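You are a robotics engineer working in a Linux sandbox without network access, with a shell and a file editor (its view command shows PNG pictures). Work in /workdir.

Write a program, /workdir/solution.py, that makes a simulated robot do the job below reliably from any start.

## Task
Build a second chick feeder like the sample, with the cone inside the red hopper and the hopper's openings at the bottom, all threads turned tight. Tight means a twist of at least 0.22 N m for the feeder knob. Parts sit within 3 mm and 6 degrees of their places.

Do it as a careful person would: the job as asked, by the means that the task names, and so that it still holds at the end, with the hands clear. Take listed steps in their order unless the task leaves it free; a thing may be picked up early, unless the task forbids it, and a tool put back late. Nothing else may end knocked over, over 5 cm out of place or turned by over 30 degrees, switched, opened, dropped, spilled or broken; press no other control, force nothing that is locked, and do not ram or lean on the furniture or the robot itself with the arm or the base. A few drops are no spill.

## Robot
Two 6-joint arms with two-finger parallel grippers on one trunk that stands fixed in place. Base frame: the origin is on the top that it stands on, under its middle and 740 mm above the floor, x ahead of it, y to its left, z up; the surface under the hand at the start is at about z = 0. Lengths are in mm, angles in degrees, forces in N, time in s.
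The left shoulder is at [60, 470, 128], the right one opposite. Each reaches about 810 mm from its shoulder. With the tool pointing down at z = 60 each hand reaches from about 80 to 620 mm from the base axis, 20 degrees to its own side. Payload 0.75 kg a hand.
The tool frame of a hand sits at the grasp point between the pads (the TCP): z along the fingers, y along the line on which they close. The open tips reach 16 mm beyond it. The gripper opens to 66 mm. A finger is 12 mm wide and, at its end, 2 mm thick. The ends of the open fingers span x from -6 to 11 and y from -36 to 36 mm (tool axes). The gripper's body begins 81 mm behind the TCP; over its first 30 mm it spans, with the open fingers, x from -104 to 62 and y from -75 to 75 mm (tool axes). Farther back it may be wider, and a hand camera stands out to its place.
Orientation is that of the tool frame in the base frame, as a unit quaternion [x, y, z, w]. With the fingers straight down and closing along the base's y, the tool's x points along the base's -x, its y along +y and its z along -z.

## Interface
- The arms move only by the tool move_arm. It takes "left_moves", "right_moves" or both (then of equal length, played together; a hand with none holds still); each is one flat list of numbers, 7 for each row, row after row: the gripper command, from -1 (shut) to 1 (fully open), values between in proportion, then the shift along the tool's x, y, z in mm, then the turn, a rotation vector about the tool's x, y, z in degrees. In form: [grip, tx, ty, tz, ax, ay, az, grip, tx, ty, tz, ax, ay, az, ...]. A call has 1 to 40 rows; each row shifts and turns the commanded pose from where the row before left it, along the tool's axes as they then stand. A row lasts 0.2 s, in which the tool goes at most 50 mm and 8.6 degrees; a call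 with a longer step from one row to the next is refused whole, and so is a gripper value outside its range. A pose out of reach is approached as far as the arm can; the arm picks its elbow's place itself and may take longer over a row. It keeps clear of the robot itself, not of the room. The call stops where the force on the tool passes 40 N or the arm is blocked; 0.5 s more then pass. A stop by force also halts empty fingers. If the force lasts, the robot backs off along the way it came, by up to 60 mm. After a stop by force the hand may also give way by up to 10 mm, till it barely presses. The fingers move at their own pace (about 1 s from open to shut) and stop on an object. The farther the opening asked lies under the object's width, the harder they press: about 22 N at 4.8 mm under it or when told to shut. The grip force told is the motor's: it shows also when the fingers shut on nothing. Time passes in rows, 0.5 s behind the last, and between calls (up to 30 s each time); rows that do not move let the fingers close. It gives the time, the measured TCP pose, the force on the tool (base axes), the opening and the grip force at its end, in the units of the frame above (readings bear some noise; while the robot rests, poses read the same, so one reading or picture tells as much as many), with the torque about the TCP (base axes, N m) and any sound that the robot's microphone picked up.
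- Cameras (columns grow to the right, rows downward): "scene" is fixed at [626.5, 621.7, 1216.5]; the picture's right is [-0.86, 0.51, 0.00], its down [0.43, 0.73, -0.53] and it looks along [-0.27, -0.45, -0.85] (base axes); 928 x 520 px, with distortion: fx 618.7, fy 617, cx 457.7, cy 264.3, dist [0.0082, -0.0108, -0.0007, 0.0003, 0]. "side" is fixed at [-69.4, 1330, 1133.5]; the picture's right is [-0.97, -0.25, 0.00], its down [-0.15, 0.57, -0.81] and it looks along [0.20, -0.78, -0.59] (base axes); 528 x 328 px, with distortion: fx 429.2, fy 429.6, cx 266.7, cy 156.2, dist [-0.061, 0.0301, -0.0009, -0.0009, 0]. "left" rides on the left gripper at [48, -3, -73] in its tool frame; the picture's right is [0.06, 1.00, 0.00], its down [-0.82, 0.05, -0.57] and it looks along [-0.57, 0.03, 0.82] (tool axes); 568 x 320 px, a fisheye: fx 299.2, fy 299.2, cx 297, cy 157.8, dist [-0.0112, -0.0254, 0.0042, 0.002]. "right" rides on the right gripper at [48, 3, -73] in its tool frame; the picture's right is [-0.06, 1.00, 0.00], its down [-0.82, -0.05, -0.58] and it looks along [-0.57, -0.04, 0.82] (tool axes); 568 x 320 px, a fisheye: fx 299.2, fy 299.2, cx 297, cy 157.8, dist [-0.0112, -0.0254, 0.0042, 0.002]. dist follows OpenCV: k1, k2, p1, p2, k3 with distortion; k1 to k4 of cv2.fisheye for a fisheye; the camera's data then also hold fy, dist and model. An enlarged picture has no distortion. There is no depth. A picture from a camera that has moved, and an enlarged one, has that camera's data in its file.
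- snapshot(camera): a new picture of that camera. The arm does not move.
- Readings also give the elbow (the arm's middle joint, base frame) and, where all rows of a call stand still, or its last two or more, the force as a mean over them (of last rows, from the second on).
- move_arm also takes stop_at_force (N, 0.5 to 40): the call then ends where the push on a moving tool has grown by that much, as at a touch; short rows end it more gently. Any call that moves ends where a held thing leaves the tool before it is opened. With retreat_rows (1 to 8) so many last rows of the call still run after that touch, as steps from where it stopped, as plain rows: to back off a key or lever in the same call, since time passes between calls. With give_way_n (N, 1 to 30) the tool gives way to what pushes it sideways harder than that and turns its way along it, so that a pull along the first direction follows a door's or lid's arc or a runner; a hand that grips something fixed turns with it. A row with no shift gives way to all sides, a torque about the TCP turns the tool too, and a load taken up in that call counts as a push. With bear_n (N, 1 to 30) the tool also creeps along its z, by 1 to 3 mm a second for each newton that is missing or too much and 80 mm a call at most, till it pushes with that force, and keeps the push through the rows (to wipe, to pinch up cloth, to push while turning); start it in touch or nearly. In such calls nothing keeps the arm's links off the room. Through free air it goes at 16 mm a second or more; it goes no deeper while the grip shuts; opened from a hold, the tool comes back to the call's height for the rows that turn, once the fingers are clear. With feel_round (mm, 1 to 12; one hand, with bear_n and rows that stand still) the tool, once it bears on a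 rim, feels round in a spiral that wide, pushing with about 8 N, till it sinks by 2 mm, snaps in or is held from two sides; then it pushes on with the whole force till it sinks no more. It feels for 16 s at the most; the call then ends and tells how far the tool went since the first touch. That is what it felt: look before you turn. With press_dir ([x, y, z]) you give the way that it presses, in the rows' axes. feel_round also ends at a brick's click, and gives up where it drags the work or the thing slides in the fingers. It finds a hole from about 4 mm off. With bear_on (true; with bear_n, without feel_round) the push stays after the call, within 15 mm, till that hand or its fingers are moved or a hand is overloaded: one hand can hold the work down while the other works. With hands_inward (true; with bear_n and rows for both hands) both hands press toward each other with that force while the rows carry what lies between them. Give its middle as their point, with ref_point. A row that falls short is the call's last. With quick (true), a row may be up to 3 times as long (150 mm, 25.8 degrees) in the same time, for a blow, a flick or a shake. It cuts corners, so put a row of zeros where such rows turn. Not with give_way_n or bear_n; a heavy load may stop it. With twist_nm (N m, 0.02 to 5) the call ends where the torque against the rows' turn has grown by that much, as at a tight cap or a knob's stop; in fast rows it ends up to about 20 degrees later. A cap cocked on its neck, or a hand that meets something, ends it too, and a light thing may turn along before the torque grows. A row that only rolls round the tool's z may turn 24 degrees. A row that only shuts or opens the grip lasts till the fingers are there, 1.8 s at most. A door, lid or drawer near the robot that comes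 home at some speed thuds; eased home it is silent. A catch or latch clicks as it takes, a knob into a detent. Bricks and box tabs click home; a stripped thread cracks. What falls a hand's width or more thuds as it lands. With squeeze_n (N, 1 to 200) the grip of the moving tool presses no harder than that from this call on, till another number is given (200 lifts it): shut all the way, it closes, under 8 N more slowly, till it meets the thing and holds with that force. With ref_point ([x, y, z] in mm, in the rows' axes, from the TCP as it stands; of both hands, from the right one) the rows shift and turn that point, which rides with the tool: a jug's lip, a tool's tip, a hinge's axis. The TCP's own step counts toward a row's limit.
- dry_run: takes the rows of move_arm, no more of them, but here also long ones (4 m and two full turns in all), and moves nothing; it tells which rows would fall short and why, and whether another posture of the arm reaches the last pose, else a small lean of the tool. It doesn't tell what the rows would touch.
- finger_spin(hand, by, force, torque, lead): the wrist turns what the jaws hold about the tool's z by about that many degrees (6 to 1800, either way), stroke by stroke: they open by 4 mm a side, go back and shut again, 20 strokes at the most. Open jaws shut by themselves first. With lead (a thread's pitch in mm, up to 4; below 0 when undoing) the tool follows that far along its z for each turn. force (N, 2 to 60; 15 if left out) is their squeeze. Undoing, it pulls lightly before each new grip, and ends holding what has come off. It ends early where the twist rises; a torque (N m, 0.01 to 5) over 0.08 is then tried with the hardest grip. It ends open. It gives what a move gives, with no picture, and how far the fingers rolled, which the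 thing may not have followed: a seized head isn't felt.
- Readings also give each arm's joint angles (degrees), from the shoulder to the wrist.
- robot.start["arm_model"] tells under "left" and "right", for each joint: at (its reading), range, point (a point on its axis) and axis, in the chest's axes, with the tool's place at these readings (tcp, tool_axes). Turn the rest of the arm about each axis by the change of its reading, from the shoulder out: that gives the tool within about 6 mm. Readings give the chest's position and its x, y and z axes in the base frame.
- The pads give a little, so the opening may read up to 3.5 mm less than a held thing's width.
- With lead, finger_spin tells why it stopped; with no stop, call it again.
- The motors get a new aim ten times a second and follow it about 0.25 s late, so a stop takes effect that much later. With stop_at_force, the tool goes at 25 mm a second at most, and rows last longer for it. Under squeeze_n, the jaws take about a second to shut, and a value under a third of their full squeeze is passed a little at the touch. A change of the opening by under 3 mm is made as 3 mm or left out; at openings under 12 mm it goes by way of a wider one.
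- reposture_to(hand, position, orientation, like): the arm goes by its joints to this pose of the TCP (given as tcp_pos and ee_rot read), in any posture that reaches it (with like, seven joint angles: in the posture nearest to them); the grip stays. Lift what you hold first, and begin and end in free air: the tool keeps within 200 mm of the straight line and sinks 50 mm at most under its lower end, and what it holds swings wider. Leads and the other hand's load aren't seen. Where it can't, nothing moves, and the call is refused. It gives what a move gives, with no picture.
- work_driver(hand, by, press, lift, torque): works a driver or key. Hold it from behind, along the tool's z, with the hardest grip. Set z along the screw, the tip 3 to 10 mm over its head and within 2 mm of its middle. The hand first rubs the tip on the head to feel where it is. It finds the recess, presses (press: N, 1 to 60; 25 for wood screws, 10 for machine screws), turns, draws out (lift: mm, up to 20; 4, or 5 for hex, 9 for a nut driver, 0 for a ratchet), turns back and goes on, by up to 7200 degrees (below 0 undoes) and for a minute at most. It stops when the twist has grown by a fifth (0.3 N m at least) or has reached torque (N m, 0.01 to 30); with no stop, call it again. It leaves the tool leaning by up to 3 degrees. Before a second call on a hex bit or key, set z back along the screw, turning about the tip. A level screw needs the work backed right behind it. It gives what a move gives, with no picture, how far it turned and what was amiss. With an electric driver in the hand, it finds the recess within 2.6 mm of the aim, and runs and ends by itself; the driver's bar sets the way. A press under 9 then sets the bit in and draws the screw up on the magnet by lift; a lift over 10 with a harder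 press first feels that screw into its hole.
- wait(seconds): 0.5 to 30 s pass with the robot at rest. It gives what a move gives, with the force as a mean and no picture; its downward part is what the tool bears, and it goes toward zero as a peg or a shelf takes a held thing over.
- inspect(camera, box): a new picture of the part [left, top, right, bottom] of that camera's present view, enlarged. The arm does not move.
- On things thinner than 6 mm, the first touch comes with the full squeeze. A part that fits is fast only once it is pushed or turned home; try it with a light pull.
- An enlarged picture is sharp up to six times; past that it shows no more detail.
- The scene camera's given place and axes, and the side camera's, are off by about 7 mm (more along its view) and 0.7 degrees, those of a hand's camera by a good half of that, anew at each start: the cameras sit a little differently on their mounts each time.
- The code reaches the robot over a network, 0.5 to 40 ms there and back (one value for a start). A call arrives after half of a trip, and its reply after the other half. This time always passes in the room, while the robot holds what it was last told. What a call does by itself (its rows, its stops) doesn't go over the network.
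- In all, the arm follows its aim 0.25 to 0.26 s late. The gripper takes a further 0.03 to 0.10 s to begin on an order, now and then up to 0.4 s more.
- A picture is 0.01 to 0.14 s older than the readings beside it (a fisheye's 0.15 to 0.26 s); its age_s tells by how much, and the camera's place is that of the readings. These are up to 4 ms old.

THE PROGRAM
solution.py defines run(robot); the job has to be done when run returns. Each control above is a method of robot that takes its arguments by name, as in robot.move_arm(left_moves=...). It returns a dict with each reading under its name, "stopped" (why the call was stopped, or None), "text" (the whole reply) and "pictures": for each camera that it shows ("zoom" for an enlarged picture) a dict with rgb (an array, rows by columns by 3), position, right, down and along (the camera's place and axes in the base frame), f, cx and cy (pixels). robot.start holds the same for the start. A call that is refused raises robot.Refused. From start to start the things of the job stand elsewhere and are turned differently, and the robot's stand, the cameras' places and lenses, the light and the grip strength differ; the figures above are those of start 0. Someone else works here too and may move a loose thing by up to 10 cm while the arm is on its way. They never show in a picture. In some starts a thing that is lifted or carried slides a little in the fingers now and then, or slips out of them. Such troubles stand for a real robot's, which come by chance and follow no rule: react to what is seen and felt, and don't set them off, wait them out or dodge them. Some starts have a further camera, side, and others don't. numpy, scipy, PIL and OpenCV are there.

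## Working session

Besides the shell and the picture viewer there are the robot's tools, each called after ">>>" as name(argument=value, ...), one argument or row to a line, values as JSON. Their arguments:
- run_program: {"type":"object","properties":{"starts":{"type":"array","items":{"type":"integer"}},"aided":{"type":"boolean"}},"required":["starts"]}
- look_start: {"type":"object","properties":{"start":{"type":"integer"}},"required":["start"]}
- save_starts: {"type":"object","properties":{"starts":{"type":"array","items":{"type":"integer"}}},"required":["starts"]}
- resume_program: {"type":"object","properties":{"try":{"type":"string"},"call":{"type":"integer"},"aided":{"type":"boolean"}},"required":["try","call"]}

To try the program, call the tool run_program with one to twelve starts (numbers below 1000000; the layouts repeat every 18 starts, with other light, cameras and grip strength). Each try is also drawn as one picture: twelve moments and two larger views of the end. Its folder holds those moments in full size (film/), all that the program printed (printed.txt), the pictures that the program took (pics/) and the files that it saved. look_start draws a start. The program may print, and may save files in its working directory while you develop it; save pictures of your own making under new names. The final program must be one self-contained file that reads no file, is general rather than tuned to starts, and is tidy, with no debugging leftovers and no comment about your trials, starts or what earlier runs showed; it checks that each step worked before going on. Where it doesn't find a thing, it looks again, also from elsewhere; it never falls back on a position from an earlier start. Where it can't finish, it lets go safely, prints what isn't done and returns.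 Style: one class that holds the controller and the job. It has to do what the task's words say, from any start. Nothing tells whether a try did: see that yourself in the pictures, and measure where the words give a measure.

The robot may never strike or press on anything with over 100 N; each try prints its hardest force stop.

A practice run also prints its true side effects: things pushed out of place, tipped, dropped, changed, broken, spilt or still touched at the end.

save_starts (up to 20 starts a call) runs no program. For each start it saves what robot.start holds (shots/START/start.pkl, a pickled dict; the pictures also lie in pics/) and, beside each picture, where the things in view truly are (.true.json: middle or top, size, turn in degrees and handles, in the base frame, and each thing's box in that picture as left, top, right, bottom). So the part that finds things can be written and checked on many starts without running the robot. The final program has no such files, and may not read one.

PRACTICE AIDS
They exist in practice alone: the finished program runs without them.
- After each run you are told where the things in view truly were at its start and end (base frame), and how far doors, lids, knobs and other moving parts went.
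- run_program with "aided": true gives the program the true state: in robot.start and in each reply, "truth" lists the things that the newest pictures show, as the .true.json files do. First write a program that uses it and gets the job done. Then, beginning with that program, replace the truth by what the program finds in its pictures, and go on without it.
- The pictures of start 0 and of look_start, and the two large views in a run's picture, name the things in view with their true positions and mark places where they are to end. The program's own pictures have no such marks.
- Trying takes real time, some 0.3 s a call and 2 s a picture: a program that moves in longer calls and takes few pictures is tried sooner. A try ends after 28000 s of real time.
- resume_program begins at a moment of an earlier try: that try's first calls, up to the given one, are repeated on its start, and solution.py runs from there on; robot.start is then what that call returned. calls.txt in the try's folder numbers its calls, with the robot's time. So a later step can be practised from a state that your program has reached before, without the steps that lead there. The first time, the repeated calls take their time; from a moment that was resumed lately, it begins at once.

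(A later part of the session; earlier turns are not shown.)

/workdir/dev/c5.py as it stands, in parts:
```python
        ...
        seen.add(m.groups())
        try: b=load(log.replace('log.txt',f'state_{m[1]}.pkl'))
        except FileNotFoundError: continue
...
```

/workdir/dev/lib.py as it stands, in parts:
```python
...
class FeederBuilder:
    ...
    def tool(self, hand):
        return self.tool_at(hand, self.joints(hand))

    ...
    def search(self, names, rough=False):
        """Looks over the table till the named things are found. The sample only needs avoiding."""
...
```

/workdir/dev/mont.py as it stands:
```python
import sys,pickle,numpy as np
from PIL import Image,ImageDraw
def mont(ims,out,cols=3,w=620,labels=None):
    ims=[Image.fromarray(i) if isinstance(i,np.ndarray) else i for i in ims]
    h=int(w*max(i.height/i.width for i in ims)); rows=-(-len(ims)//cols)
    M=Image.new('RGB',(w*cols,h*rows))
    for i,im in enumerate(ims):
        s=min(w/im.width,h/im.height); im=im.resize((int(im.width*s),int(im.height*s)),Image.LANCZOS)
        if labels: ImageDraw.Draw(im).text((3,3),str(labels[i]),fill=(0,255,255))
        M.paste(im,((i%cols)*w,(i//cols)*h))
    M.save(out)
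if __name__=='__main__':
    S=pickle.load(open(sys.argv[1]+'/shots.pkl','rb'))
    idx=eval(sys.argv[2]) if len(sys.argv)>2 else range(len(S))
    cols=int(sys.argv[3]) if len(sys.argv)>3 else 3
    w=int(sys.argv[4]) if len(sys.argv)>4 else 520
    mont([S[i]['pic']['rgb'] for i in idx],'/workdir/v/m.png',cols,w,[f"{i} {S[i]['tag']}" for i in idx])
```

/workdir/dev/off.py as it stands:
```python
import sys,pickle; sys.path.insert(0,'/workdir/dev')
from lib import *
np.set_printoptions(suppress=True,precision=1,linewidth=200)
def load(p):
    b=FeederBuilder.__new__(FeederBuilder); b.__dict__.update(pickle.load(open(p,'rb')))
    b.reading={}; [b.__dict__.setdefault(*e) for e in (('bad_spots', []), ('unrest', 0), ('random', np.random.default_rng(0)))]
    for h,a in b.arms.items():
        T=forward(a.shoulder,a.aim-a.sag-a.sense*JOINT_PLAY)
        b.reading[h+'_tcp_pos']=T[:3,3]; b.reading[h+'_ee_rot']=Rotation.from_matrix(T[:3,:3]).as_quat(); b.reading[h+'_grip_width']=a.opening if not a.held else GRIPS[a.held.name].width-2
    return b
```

```bash
cd /workdir && cat dev/fits.py; python3 - <<'E'
import cv2,numpy as np
L=[('3',99),('6',99),('8',89),('8',90)]
ims=[cv2.resize(cv2.imread(f'runs/041_start{s}/fit{n:03d}.jpg'),(560,480)) for s,n in L]
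cv2.imwrite('v/m.png',np.vstack([np.hstack(ims[:2]),np.hstack(ims[2:])]))
E
for s in 2 7 11 13; do echo "=== $s"; grep -nE "DROP|RAISED install|SKIP" runs/041_start$s/log.txt | cut -c1-120 | head -30; done
```

```text
import sys,glob; sys.path.insert(0,'/workdir/dev')
from mont import mont; from PIL import Image
d=glob.glob('/workdir/runs/'+sys.argv[1]+'*')[0]; idx=eval(sys.argv[2]); cols=int(sys.argv[3]) if len(sys.argv)>3 else 4; w=int(sys.argv[4]) if len(sys.argv)>4 else 400
mont([Image.open(f'{d}/fit{i:03d}.jpg') for i in idx],'/workdir/v/m.png',cols,w)
=== 2
114:   DROP bar [329.9 145.4 217.6] yaw -48.2 lean 0.7
117:   RAISED install the bar isn't between the fingers any more
269:   RAISED install the bar isn't where it was
345:   RAISED install lost
346:   SKIP bar
386:   DROP tube [325.3  40.1 183.8] yaw -58.2 lean 0.1
388:   RAISED install the tube isn't between the fingers any more
395:   RAISED install the dish isn't where it was
404:   RAISED install the dish can't be found
413:   RAISED install the dish can't be found
422:   RAISED install the dish can't be found
431:   RAISED install the dish can't be found
=== 7
179:   DROP bar [271.4  93.  208.4] yaw -27.5 lean 0.5
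182:   RAISED install the bar isn't between the fingers any more
241:   RAISED install the bar isn't where it was
293:   RAISED install the bar isn't where it was
341:   RAISED install the bar isn't where it was
420:   RAISED install the bar isn't where it was
496:   RAISED install lost
497:   SKIP bar
548:   RAISED install the ring isn't seen on its seat
555:   RAISED install the dish isn't where it was
560:   RAISED install the dish can't be found
566:   RAISED install the dish can't be found
570:   RAISED install the dish can't be found
575:   RAISED install the dish can't be found
=== 11
52:   RAISED install the cone isn't between the fingers any more
207:   DROP bar [207.4  61.4 129.7] yaw -55.2 lean 0.7
210:   RAISED install the bar isn't between the fingers any more
282:   RAISED install the bar isn't where it was
351:   RAISED install no hand can get at the fallen bar
426:   RAISED install lost
427:   SKIP bar
442:   DROP ring [278.6  37.6 182.1] yaw 110.1 lean 3.7
444:   RAISED install the ring isn't between the fingers any more
451:   RAISED install the dish isn't where it was
458:   RAISED install the dish can't be found
464:   RAISED install the dish can't be found
471:   RAISED install the dish can't be found
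477:   RAISED install the dish can't be found
=== 13
108:   DROP bar [183.8  18.7 219.8] yaw 75.8 lean 0.5
111:   RAISED install the bar isn't between the fingers any more
133:   RAISED install the fingers didn't get round the bar
143:   RAISED install the fingers didn't get round the bar
286:   DROP ring [ 342.9 -327.   199.4] yaw 178.9 lean 1.1
288:   RAISED install the ring isn't between the fingers any more
334:   RAISED install lost
```

View /workdir/v/m.png

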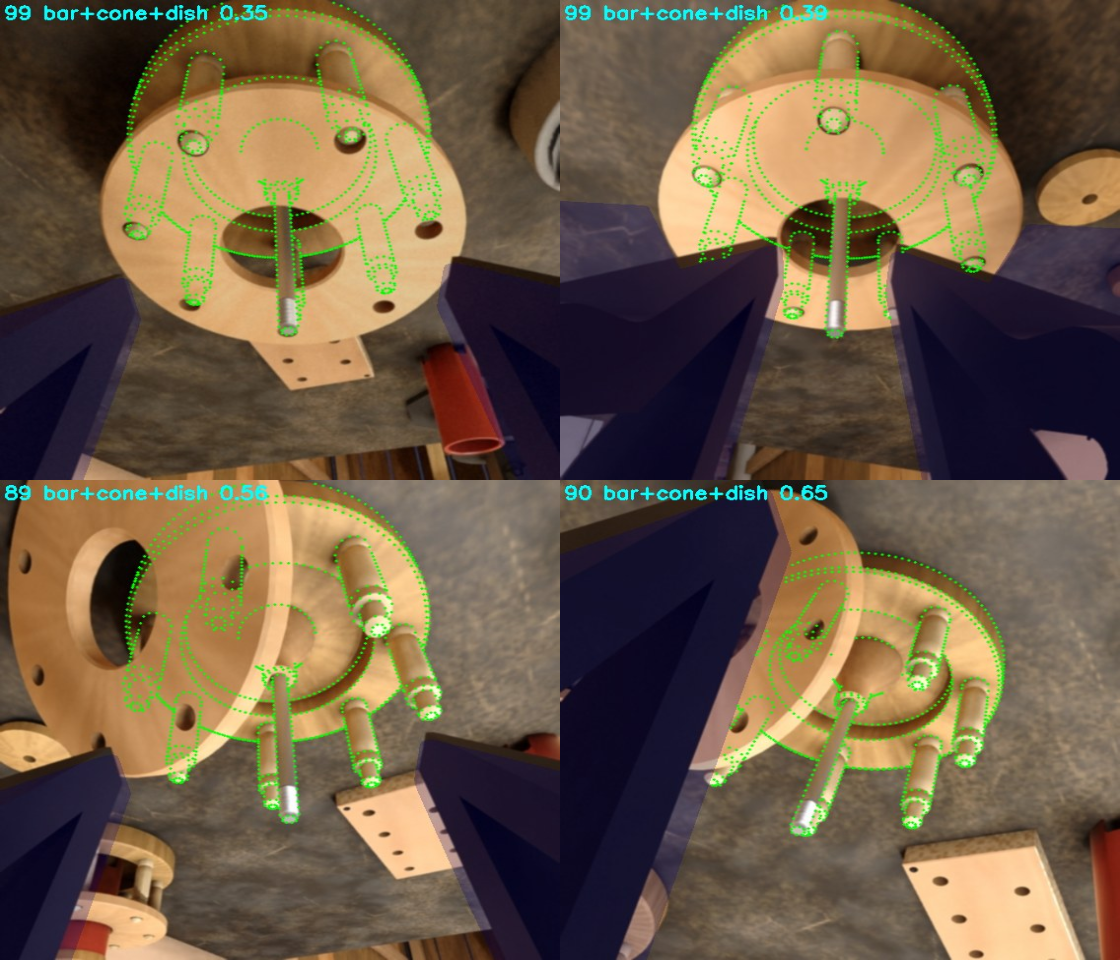

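```bash
cd /workdir && grep -nE "DROP|RAISED|SKIP|STOPPED|pick|mate|put_|lay_|-> find" runs/041_start9/log.txt | awk '/DROP bar/{f=1} f' | head -50 | cut -c1-190; sed -n 255,268p runs/041_start2/log.txt | cut -c1-170;  sed -n 230,240p runs/041_start7/log.txt | cut -c1-170; sed -n 270,281p runs/041_start11/log.txt | cut -c1-170; sed -n 389,394p runs/041_start2/log.txt | cut -c1-170; sed -n 289,300p runs/041_start13/log.txt | cut -c1-170
```

```text
134:   DROP bar [321.  368.1 197.4] yaw -51.0 lean 0.3
136:   RAISED mate the bar isn't between the fingers any more
137:   RAISED install the bar isn't between the fingers any more
148:   -> find_fallen 0.75 [262.2 285.3  28.8] yaw -51.1 lean 90.1
149:   -> find False
150:[269 t419] pick_fallen bar [132. -47.  11.]
151:[269 t419] lay_handy bar
152:[269 t419] pick left bar [328. 352.  29.] [-13.   0.  67.] 
157:   RAISED pick the fingers didn't get round the bar
158:   RAISED lay_handy the fingers didn't get round the bar
159:   RAISED pick_fallen the fingers didn't get round the bar
160:   RAISED install the fingers didn't get round the bar
162:[287 t451] pick_fallen bar [132. -47.  11.]
163:[287 t451] lay_handy bar
164:[287 t451] pick left bar [332. 354.  26.] [-13.   0.  67.] 
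169:   RAISED pick the fingers didn't get round the bar
170:   RAISED lay_handy the fingers didn't get round the bar
171:   RAISED pick_fallen the fingers didn't get round the bar
172:   RAISED install the fingers didn't get round the bar
174:[304 t472] pick_fallen bar [132. -47.  11.]
175:[304 t472] pick left bar [334. 354.  20.] [-10.   0.  67.] 
181:[322 t493] mate left [-15.  67.  12.]
187:   STOPPED move_arm stopped in row 3 (left hand): the force on the tool passed its limit at 40 N (the readings are from after the stop); the commanded pose is now the measured one
223:   RAISED mate the bar doesn't find its way in
224:   RAISED install the bar doesn't find its way in
226:[400 t586] mate left [-15.  67.  12.]
269:   RAISED mate the bar doesn't find its way in
270:   RAISED install the bar doesn't find its way in
272:[476 t678] mate left [-15.  67.  12.]
273:[476 t678] put_aside left
274:[476 t678] put_down left [320. 369.   5.]
278:   RAISED put_down the bar can't be set down there
279:   RAISED put_aside the bar can't be set down there
280:   RAISED mate the bar can't be set down there
281:   RAISED install the bar can't be set down there
283:[486 t706] mate left [-15.  67.  12.]
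284:[486 t706] put_aside left
285:[486 t706] put_down left [320. 369.   5.]
289:   RAISED put_down the bar can't be set down there
290:   RAISED put_aside the bar can't be set down there
291:   RAISED mate the bar can't be set down there
292:   RAISED install the bar can't be set down there
294:[495 t720] mate left [-15.  67.  12.]
300:   RAISED mate the dish isn't where it was
301:   RAISED install the dish isn't where it was
302:   SKIP bar
[419 t641] advance left [260.  70.  90.] 
    -> 0.4 tool [260.   70.4  90.4] F [ 0.  -0.5  1.7] w 14.5 part [260.5  71.5  22.4] yaw -62.7 lean 0.1
[421 t642] seat left [260.  70.  80.]
[421 t642] advance left [260.  70.  80.]  10
    -> 0.6 tool [260.3  69.8  80.6] F [-0.8  1.1  8.2] w 14.5 part [260.9  70.9  12.6] yaw -62.7 lean 0.1
    -> 0.6 tool [260.3  69.8  80.6] F [-0.8  1.1  8.2] w 14.5 part [260.9  70.9  12.6] yaw -62.7 lean 0.1
[428 t651] is_seated left bar [69.  0. 12.]
   fit103 bar 0.86 n165 [261.   71.2  12.2] yaw 150.6 lean 0.2 d [ 0.2 -0.3  0.2]
[429 t651] install bar [ 43. -54.  12.]
[429 t651] plan bar [310. 106.  12.]
   -> left tilt 0.0 aside 0.0 short 0 merit 28.0 head -48.74
[429 t651] pick left bar [316. 178.   3.] [ 0.  0. 71.]  32 0
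   fit104 bar 0.16 n167 [317.8 181.1   3.3] yaw -0.2 lean 0.4 d [1.2 3.3 0.1]
   RAISED pick the bar isn't where it was
   fit105 bar 0.88 n57 [378.3  98.2  10.7] yaw -0.6 lean 0.6 d [ 2.  -3.4 -2.6]
   fit106 bar 0.82 n118 [308.  281.4   6.9] yaw -2.4 lean 0.3 d [  1.9  -4.5 -10.7]
   fit107 bar 0.84 n101 [307.7 232.7   8.2] yaw 2.2 lean 0.4 d [ 1.7 -6.  -8. ]
   -> find_fallen 0.84 [307.7 232.7   8.2] yaw 2.2 lean 0.4
   -> find False
[388 t595] plan bar [260.  46.  13.]
   -> left tilt 0.0 aside 0.0 short 0 merit 20.01 head -58.78
[388 t595] pick left bar [308. 233.   8.] [ 0.  0. 71.]  32 0
   fit108 bar 0.81 n151 [312.1 226.8   3.4] yaw 1.9 lean 0.2 d [ 4.6 -6.3 -4.8]
   fit109 bar 0.70 n130 [312.  226.7   3. ] yaw 1.6 lean 0.2 d [-0.1 -0.1 -0.3]
   RAISED pick the bar isn't where it was
[450 t688] seat left [210.  57.  84.]
[450 t688] advance left [210.  57.  84.]  10
    -> -0.1 tool [209.5  57.4  83.9] F [-0.2  1.5  9.6] w 14.6 part [210.6  55.3  12.7] yaw -54.9 lean 1.3
    -> -0.1 tool [209.5  57.4  83.9] F [-0.2  1.5  9.6] w 14.6 part [210.6  55.3  12.7] yaw -54.9 lean 1.3
[458 t698] is_seated left bar [43. 54. 12.]
   fit104 bar 0.89 n174 [210.5  56.9  13. ] yaw 111.0 lean 0.2 d [0.1 0.  0.2]
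[459 t698] install bar [69.  0. 12.]
[459 t698] plan bar [252. 101.  13.]
   -> left tilt 0.0 aside 0.0 short 0 merit 28.0 head -49.36
[459 t698] pick left bar [313. 175.   3.] [ 0.  0. 71.]  32 0
   fit105 bar 0.13 n172 [309.2 176.3   2.7] yaw -0.4 lean 0.4 d [-3.5  0.9 -0.1]
   RAISED pick the bar isn't where it was
[563 t900] install tube [ 0.  0. 10.]
[566 t905] find tube [ 0.  0. 10.]
[566 t905] look_at_seat tube [ 0.  0. 10.]
   fit176 bar+cone+dish+ring 0.41 n832 [326.2  43.2   1.1] yaw 150.4 lean 0.4 d [ 1.7  3.1 -0.5]
   RAISED look_at_seat the dish isn't where it was
   RAISED find the dish isn't where it was
[522 t818] install ring [ 0.  0. 90.]
[525 t822] find ring [ 0.  0. 90.]
[527 t826] find_fallen right  ring
   anyhow95 ring 0s
   anyhow96 ring 0s
   fit97 ring 0.31 n497 [ 340.4 -302.8    1.2] yaw -130.5 lean 0.2 d [-0.5 -7.   1.2]
[531 t834] find_fallen left  ring
   anyhow98 ring 0s
   anyhow99 ring 0s
[533 t841] find_fallen left  ring
   anyhow100 ring 1s
   anyhow101 ring 0s
```

```bash
cd /workdir && sed -n 114,135p runs/041_start2/log.txt | cut -c1-150; echo; sed -n 179,196p runs/041_start7/log.txt | cut -c1-150; echo;  sed -n 207,224p runs/041_start11/log.txt | cut -c1-150; echo; sed -n 174,200p runs/041_start9/log.txt | cut -c1-190
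```

```text
   DROP bar [329.9 145.4 217.6] yaw -48.2 lean 0.7
   TEXT 220 heard: thud
   RAISED mate the bar isn't between the fingers any more
   RAISED install the bar isn't between the fingers any more
[221 t338] install bar [-62. -30.  12.]
[224 t343] find bar [-62. -30.  12.]
[224 t343] look_at_seat bar [-62. -30.  12.]
   fit48 bar+cone+dish 0.85 n438 [321.1  40.1   0. ] yaw 150.9 lean 0.3 d [-0.3 -0.7 -1.7]
[226 t346] is_seated left bar [-62. -30.  12.]
   fit49 bar 0.07 n181 [390.8  35.7  15.2] yaw 150.9 lean 0.6 d [0.4 0.  3.1]
   -> is_seated False
   fit50 bar 0.19 n111 [378.9  35.   -1.8] yaw 151.4 lean 5.8 d [-13.3  -4.8 -20.2]
   fit51 bar+cone+dish 0.87 n623 [321.   38.9   0.7] yaw 150.5 lean 0.1 d [-0.1 -0.9  0.9]
[231 t356] is_seated right bar [-62. -30.  12.]
   fit52 bar 0.06 n145 [389.7  34.9  -2.6] yaw 150.6 lean 1.0 d [ -0.   -0.4 -15.2]
   -> is_seated False
   fit53 bar 0.12 n135 [390.3  31.1  18.5] yaw 150.6 lean 2.9 d [ 0.3 -1.1 -0.1]
   -> look_at_seat False
[233 t356] look_at_rack
   fit54 bar 0.08 n171 [318.7 325.    3.1] yaw -0.2 lean 0.5 d [ 2.1 -1.6  0.1]
   fit55 bar 0.04 n183 [257.  249.2   3.4] yaw -0.2 lean 0.7 d [-3.3 -2.8  0.1]
   fit56 bar 0.08 n175 [258.5 301.1   3.3] yaw -0.2 lean 0.3 d [-2.4 -0.5 -0.1]

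   DROP bar [271.4  93.  208.4] yaw -27.5 lean 0.5
   TEXT 342 heard: thud
   RAISED mate the bar isn't between the fingers any more
   RAISED install the bar isn't between the fingers any more
[343 t506] install bar [43. 54. 12.]
[346 t511] find bar [43. 54. 12.]
[346 t511] look_at_seat bar [43. 54. 12.]
   fit72 bar+cone+dish 0.79 n609 [328.   53.7   0.3] yaw 136.9 lean 0.1 d [ 0.8 -1.5  0.4]
[348 t516] is_seated left bar [43. 54. 12.]
   fit73 bar 0.19 n179 [262.   43.8  14.3] yaw 136.9 lean 0.7 d [2.  0.8 2. ]
   -> is_seated False
   fit74 bar 0.29 n142 [265.3  48.   17.6] yaw 136.8 lean 0.6 d [ 5.3  4.  -0.7]
   fit75 bar+cone+dish 0.84 n707 [328.1  56.    0.7] yaw 137.2 lean 0.2 d [0.4 2.4 0.4]
[353 t526] is_seated right bar [43. 54. 12.]
   fit76 bar 0.17 n179 [262.   44.8  14.8] yaw 137.2 lean 0.6 d [ 2.2 -1.2  1.9]
   -> is_seated False
   fit77 bar 0.24 n129 [248.8  48.4  -1.1] yaw 137.2 lean 2.2 d [-12.8   1.9 -20. ]
   -> look_at_seat False

   DROP bar [207.4  61.4 129.7] yaw -55.2 lean 0.7
   TEXT 382 heard: thud
   RAISED mate the bar isn't between the fingers any more
   RAISED install the bar isn't between the fingers any more
[383 t544] install bar [43. 54. 12.]
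[386 t549] find bar [43. 54. 12.]
[386 t549] look_at_seat bar [43. 54. 12.]
   fit72 bar+cone+dish 0.79 n645 [276.4  36.6   0.7] yaw 111.1 lean 0.3 d [ 1.  -1.   0.7]
[388 t552] is_seated left bar [43. 54. 12.]
   fit73 bar 0.24 n180 [211.5  58.1  17.4] yaw 111.1 lean 0.8 d [1.3 0.5 4.7]
   -> is_seated False
   fit74 bar 0.26 n120 [207.7  52.4  33.9] yaw 111.2 lean 6.9 d [-8.5 -4.6 14.9]
   fit75 bar+cone+dish 0.83 n698 [275.9  40.4   0.6] yaw 111.1 lean 0.2 d [-0.5  4.2  0. ]
[393 t564] is_seated right bar [43. 54. 12.]
   fit76 bar 0.19 n183 [210.4  61.4  16. ] yaw 111.1 lean 0.9 d [ 1.  -0.2  3.6]
   -> is_seated False
   fit77 bar 0.20 n142 [219.1  60.1  19. ] yaw 111.2 lean 2.5 d [ 7.7 -2.5  0.5]
   -> look_at_seat False

[304 t472] pick_fallen bar [132. -47.  11.]
[304 t472] pick left bar [334. 354.  20.] [-10.   0.  67.] 
   fit71 bar 0.77 n185 [329.3 353.2  28.2] yaw -104.7 lean 90.6 d [-4.3 -0.8  5.9]
   fit72 bar 0.77 n180 [329.6 353.3  27.9] yaw -155.4 lean 90.9 d [ 0.4  0.  -0.6]
[310 t478] advance left [282. 305.  37.]  8 
    -> -0.4 tool [283.  305.1  36.7] F [-0.1 -0.1  3.2] w 27.0
    -> None tool [282.4 305.6  70.5] F [ 0.5 -0.4 -2.7] w 14.4 part [329.4 352.8  61.8] yaw 20.3 lean 90.8
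[322 t493] mate left [-15.  67.  12.]
   fit73 bar 0.90 n169 [54.1 -0.1 40.5] yaw -179.5 lean 119.9 d [ 0.8 -0.7 -0.7]
[325 t508] watch left
   fit74 bar+cone+dish 0.88 n567 [185.7  -5.   -0.3] yaw 114.3 lean 0.1 d [-1.2 -0.1  0.3]
   fit75 bar 0.96 n125 [129.8 -45.1  56.3] yaw -142.5 lean 1.3 d [-0.7  2.8 -1.2]
[328 t510] advance left [138. -44.  97.] 
   STOPPED move_arm stopped in row 3 (left hand): the force on the tool passed its limit at 40 N (the readings are from after the stop); the commanded pose is now the measured one
    -> 28.3 tool [141.4 -48.3 124.9] F [-0.4  2.   0.1] w 14.4 part [134.7 -55.5  57. ] yaw -140.1 lean 3.6
[331 t514] advance left [138. -44.  90.] 
    -> 5.9 tool [134.8 -40.1  95.5] F [0.1 1.2 7. ] w 14.4 part [128.8 -48.   27.7] yaw -139.2 lean 4.3
   fit76 bar 0.87 n163 [54.1  0.2 40.4] yaw -179.5 lean 119.9 d [-1.6  2.7  0.4]
[347 t532] watch left
   fit77 bar+cone+dish 0.90 n408 [176.  -11.7  -0.3] yaw 115.4 lean 0.1 d [-9.1 -6.5 -0. ]
   fit78 bar 0.94 n74 [125.3 -46.1  50.2] yaw -142.6 lean 0.1 d [-0.9  3.3 -0.9]
[350 t534] advance left [129. -52.  97.] 
    -> -0.5 tool [125.7 -52.2  96.2] F [0.1 2.7 1.6] w 14.4 part [119.  -53.8  28.2] yaw -141.2 lean 0.7
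[354 t538] advance left [129. -52.  90.] 
    -> 6.4 tool [126.2 -54.4  95.9] F [-1.7  4.9 11.3] w 14.4 part [118.1 -56.4  28.1] yaw -140.8 lean 0.8
   fit79 bar 0.49 n163 [54.7 -0.2 39. ] yaw -179.5 lean 118.3 d [-1.5  3.   0.4]
[360 t545] watch left
```

```bash
cd /workdir && sed -n 136,150p runs/041_start2/log.txt | cut -c1-150; echo; sed -n 197,229p runs/041_start7/log.txt | cut -c1-150; echo;  sed -n 225,250p runs/041_start11/log.txt | cut -c1-150; python3 - <<'E'
import cv2,numpy as np
L=[('2',48),('2',51),('7',72),('7',75),('11',72),('11',75),('9',74),('9',75),('9',77)]
ims=[cv2.resize(cv2.imread(f'runs/041_start{s}/fit{n:03d}.jpg'),(440,380)) for s,n in L]
cv2.imwrite('v/m.png',np.vstack([np.hstack(ims[i:i+3]) for i in (0,3,6)]))
E
```

```text
[240 t367] find_fallen left  bar
   anyhow57 bar 1s
   anyhow58 bar 3s
[243 t380] find_fallen right  bar
   anyhow59 bar 2s [380. 760.  16.] [329. 397.   4.] [413. 762.   6.]
   fit60 bar 0.37 n109 [372.2 714.   18.6] yaw -97.2 lean 102.3 d [ 0.8 -1.3 -7.4]
   fit61 bar 0.28 n132 [282.2 391.3   7.2] yaw -176.5 lean 92.0 d [-0.4 -3.   1.7]
   fit62 bar 0.44 n107 [405.4 715.9   7.6] yaw 34.1 lean 89.0 d [2.1 0.4 2.2]
   anyhow63 bar 4s [312. 161.  62.]
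   fit64 bar 0.84 n111 [318.7 178.    4.5] yaw -2.4 lean 0.0 d [  6.6  16.7 -10.3]
[250 t395] find_fallen left  bar
   anyhow65 bar 0s
   anyhow66 bar 4s [318.  45.  20.] [364.  53.  16.]
   fit67 bar 0.21 n142 [286.6  11.9  14.7] yaw 42.4 lean 89.1 d [ 2.5 -0.5 -4.4]
   fit68 bar 0.30 n134 [402.   18.8   9.7] yaw 133.0 lean 83.1 d [ 5.3 -1.5 -0.6]

[358 t536] find_fallen left  bar
   anyhow78 bar 2s
   anyhow79 bar 2s [332. 135.  62.] [331. 131.  24.] [310.  67.  60.]
   fit80 bar 0.36 n101 [332.9 134.8  18.8] yaw 0.3 lean 3.7 d [ 3.3 -1.5  3.5]
   fit81 bar 0.16 n140 [381.5 116.8  28.6] yaw -16.6 lean 90.9 d [ 5.1 -3.1  3.7]
   fit82 bar 0.20 n208 [313.6  69.9  13.4] yaw 0.5 lean 5.3 d [ 0.6 -0.6  0.3]
[364 t550] find_fallen right  bar
   anyhow83 bar 1s [668. -76.   9.]
   fit84 bar 0.31 n71 [715.9 -75.2  10.7] yaw -10.1 lean 92.7 d [ 1.4  2.2 -0.9]
   anyhow85 bar 5s [332. 274.   5.] [309.  54.  24.] [381. 464.   6.]
   fit86 bar 0.24 n86 [340.3 231.    7.2] yaw -78.5 lean 92.1 d [-0.   3.   0.4]
   fit87 bar 0.23 n123 [324.3  11.8  16.1] yaw 108.8 lean 81.2 d [ 0.7  1.7 -0.9]
   fit88 bar 0.50 n71 [360.6 422.1   8.9] yaw 155.5 lean 89.2 d [-5.6  2.3  3.8]
[371 t566] find_fallen left  bar
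   anyhow89 bar 1s
   anyhow90 bar 5s [396. -45.  24.] [419.  68.  25.] [400.  55.  23.]
   fit91 bar 0.24 n131 [393.7 -91.6  28.9] yaw -91.0 lean 93.5 d [ 2.9 -0.3  2.3]
   fit92 bar 0.30 n72 [443.2  30.2  19.9] yaw 179.6 lean 89.5 d [-2.1  1.4 -4.3]
   fit93 bar 0.22 n75 [442.7  34.5  18.1] yaw 147.1 lean 86.7 d [ 4.7  7.5 -2.5]
   fit94 bar 0.34 n118 [-21.5  42.3   0. ] yaw 55.3 lean 0.0 d [-0.3 -1.2  0. ]
[377 t576] find_fallen left  bar
   anyhow95 bar 0s
   anyhow96 bar 4s [247. 353.  46.]
   fit97 bar 0.21 n169 [237.6 339.7  -6.8] yaw -9.6 lean 14.0 d [-2.8 -3.9 -7.4]
[380 t584] find_fallen left  bar
   anyhow98 bar 0s
   anyhow99 bar 5s [304. 227.  62.] [ 347. -288.   17.] [354. 238.   6.]
   fit100 bar 0.87 n119 [309.7 225.1   7.8] yaw 4.6 lean 0.3 d [ 5.6 -1.8 -7.3]
   fit101 bar 0.25 n141 [ 323.  -330.2   12.6] yaw 53.3 lean 80.9 d [-1.4 -2.3  3.1]
   fit102 bar 0.23 n89 [332.7 198.8  10.3] yaw -120.5 lean 98.0 d [ 3.4  0.2 -2.1]
[385 t595] find_fallen left  bar
   anyhow103 bar 0s
   anyhow104 bar 6s [376. 101.  60.] [306. 286.  65.] [306. 239.  63.]

[398 t575] find_fallen left  bar
   anyhow78 bar 1s
   anyhow79 bar 3s [324.  65.  27.] [287.  85.  22.]
   fit80 bar 0.20 n127 [277.2  61.2  29.5] yaw -177.0 lean 91.7 d [-0.1 -0.6  1.5]
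   fit81 bar 0.32 n111 [251.1  65.3  34.1] yaw -141.5 lean 114.2 d [ 4.7 -6.  -7.4]
[403 t590] find_fallen right  bar
   anyhow82 bar 3s [620. -82.  21.]
   fit83 bar 0.37 n85 [ 658.7 -106.    16.7] yaw 150.0 lean 80.1 d [-0.2  1.1  3.6]
   anyhow84 bar 6s [270.  81.  25.]
   fit85 bar 0.25 n123 [300.4  43.6  23. ] yaw 136.1 lean 88.5 d [ 0.7 -1.  -1.1]
[408 t608] find_fallen left  bar
   anyhow86 bar 1s
   anyhow87 bar 5s [336.  54.  62.] [398.   9.  19.]
   fit88 bar 0.89 n124 [338.9  51.8  14.5] yaw 0.1 lean 0.6 d [ 3.4 -2.7 -0.5]
   fit89 bar 0.45 n83 [411.8 -31.4  -1. ] yaw 147.3 lean 43.8 d [ -8.8 -16.6  13.5]
   fit90 bar 0.32 n111 [-22.2  48.9   0. ] yaw 54.3 lean 0.1 d [ 1.9 -0.5  0. ]
[413 t617] find_fallen left  bar
   anyhow91 bar 0s
   anyhow92 bar 4s
[415 t625] find_fallen left  bar
   anyhow93 bar 1s
   anyhow94 bar 7s
[417 t639] find_fallen left  bar
   anyhow95 bar 0s
   anyhow96 bar 6s [305. 189.  62.] [311. 242.  67.] [327. 118.  23.]
   fit97 bar 0.84 n83 [305.2 181.5   6.9] yaw 2.9 lean 0.7 d [ 0.8 -7.3 -7.9]
```

View /workdir/v/m.png

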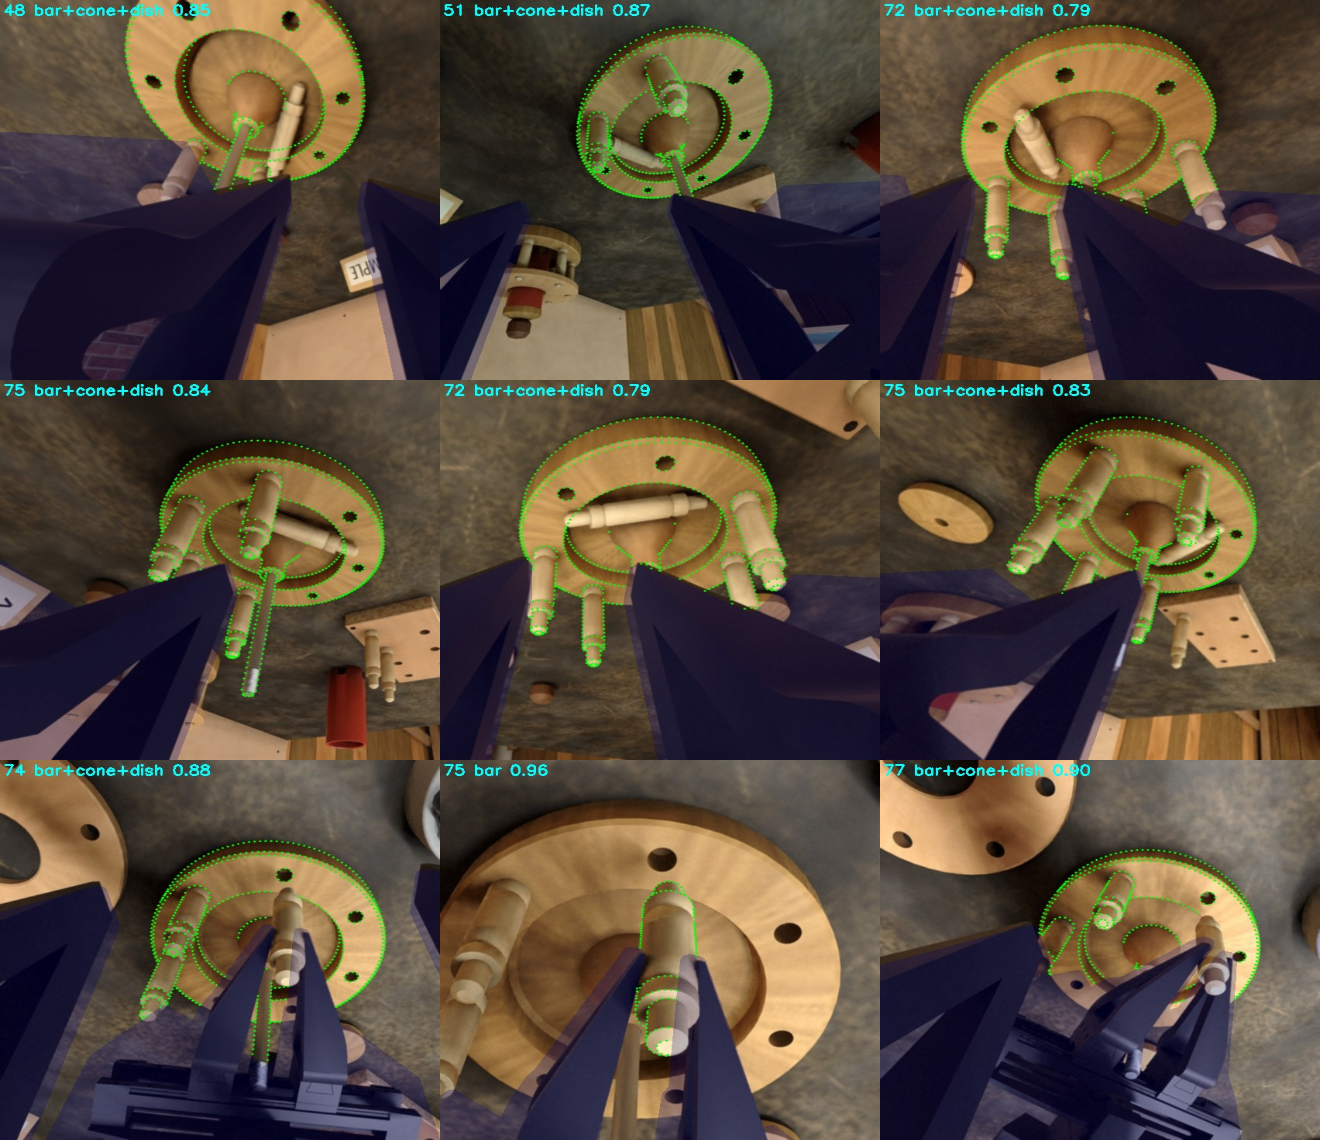

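```bash
cd /workdir && python3 - <<'E'
import glob,re,pickle,sys
sys.path.insert(0,'dev')
from off import *
import os
for f in sorted(glob.glob('runs/0[2-4]*_start*/log.txt')):
    L=open(f).read().split('\n')
    for i,l in enumerate(L):
        if 'RAISED install' in l and "between the fingers" in l and not any('DROP' in x for x in L[max(0,i-5):i]):
            name=l.split('the ')[1].split()[0]
            inner=[x.split()[1] for x in L[max(0,i-4):i] if 'RAISED' in x]
            pk=[x for x in L[:i] if re.search(r'\] pick \w+ '+name,x)]
            m=re.match(r'\[(\d+)',L[i+1]); pos=''
            if m and os.path.exists(f.replace('log.txt',f'state_{m[1]}.pkl')):
                try:
                    b=load(f.replace('log.txt',f'state_{m[1]}.pkl'))
                    for h,a in b.arms.items():
                        if a.held: pos=f"at {(b.tool(h)@a.held.pose)[:3,3].round()} dish {b.things['dish'][:2,3].round()}"
                except Exception as e: pos=str(e)
            print(f.split('/')[1],name,inner,re.findall(r'\[[^\]]*\]',pk[-1])[1] if pk else '',pos)
E
```

```text
028_start38 knob ['regrip', 'tighten'] [159.  15.   0.] at [321.  48. 138.] dish [318.  45.]
028_start47 knob ['regrip', 'tighten'] [120.  25.   0.] at [276.  48. 132.] dish [274.  44.]
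037_start51 cone ['mate'] [378. 248.  -0.] at [367. 248. 202.] dish [348.  78.]
037_start51 ring ['mate'] [ 135. -193.   -2.] at [ 222. -173.  185.] dish [347.  77.]
037_start51 lid ['mate'] [ 430. -135.   -1.] at [ 431. -138.  108.] dish [347.  76.]
040_start59 ring ['mate'] [ 339. -212.   -1.] at [ 341. -215.   93.] dish [251.  51.]
040_start61 cone ['mate'] [407. 205.  -1.] at [406. 204. 193.] dish [321.  53.]
040_start65 knob ['put_down', 'restage'] [ 324. -310.   -1.] at [122.  25.  26.] dish [280.  40.]
041_start11 cone ['mate'] [431. 249.  -1.] at [400. 223. 201.] dish [275.  37.]
041_start12 cone ['mate'] [419. 151.  -0.] at [400. 130. 200.] dish [242.  15.]
041_start12 cone ['advance', 'seat', 'mate'] [553.  22.  -2.] at [242.  17.  98.] dish [241.  16.]
041_start12 ring ['pick'] [ 234. -243.   -1.] at [ 236. -244.   25.] dish [242.  16.]
041_start15 cone ['advance', 'seat', 'mate'] [415. 322.  -0.] at [348.  77. 130.] dish [348.  78.]
041_start15 ring ['mate'] [ 135. -192.   -3.] at [ 132. -195.  179.] dish [348.  79.]
041_start15 ring ['pick'] [ 132. -191.   -2.] at [ 133. -190.   27.] dish [348.  79.]
```

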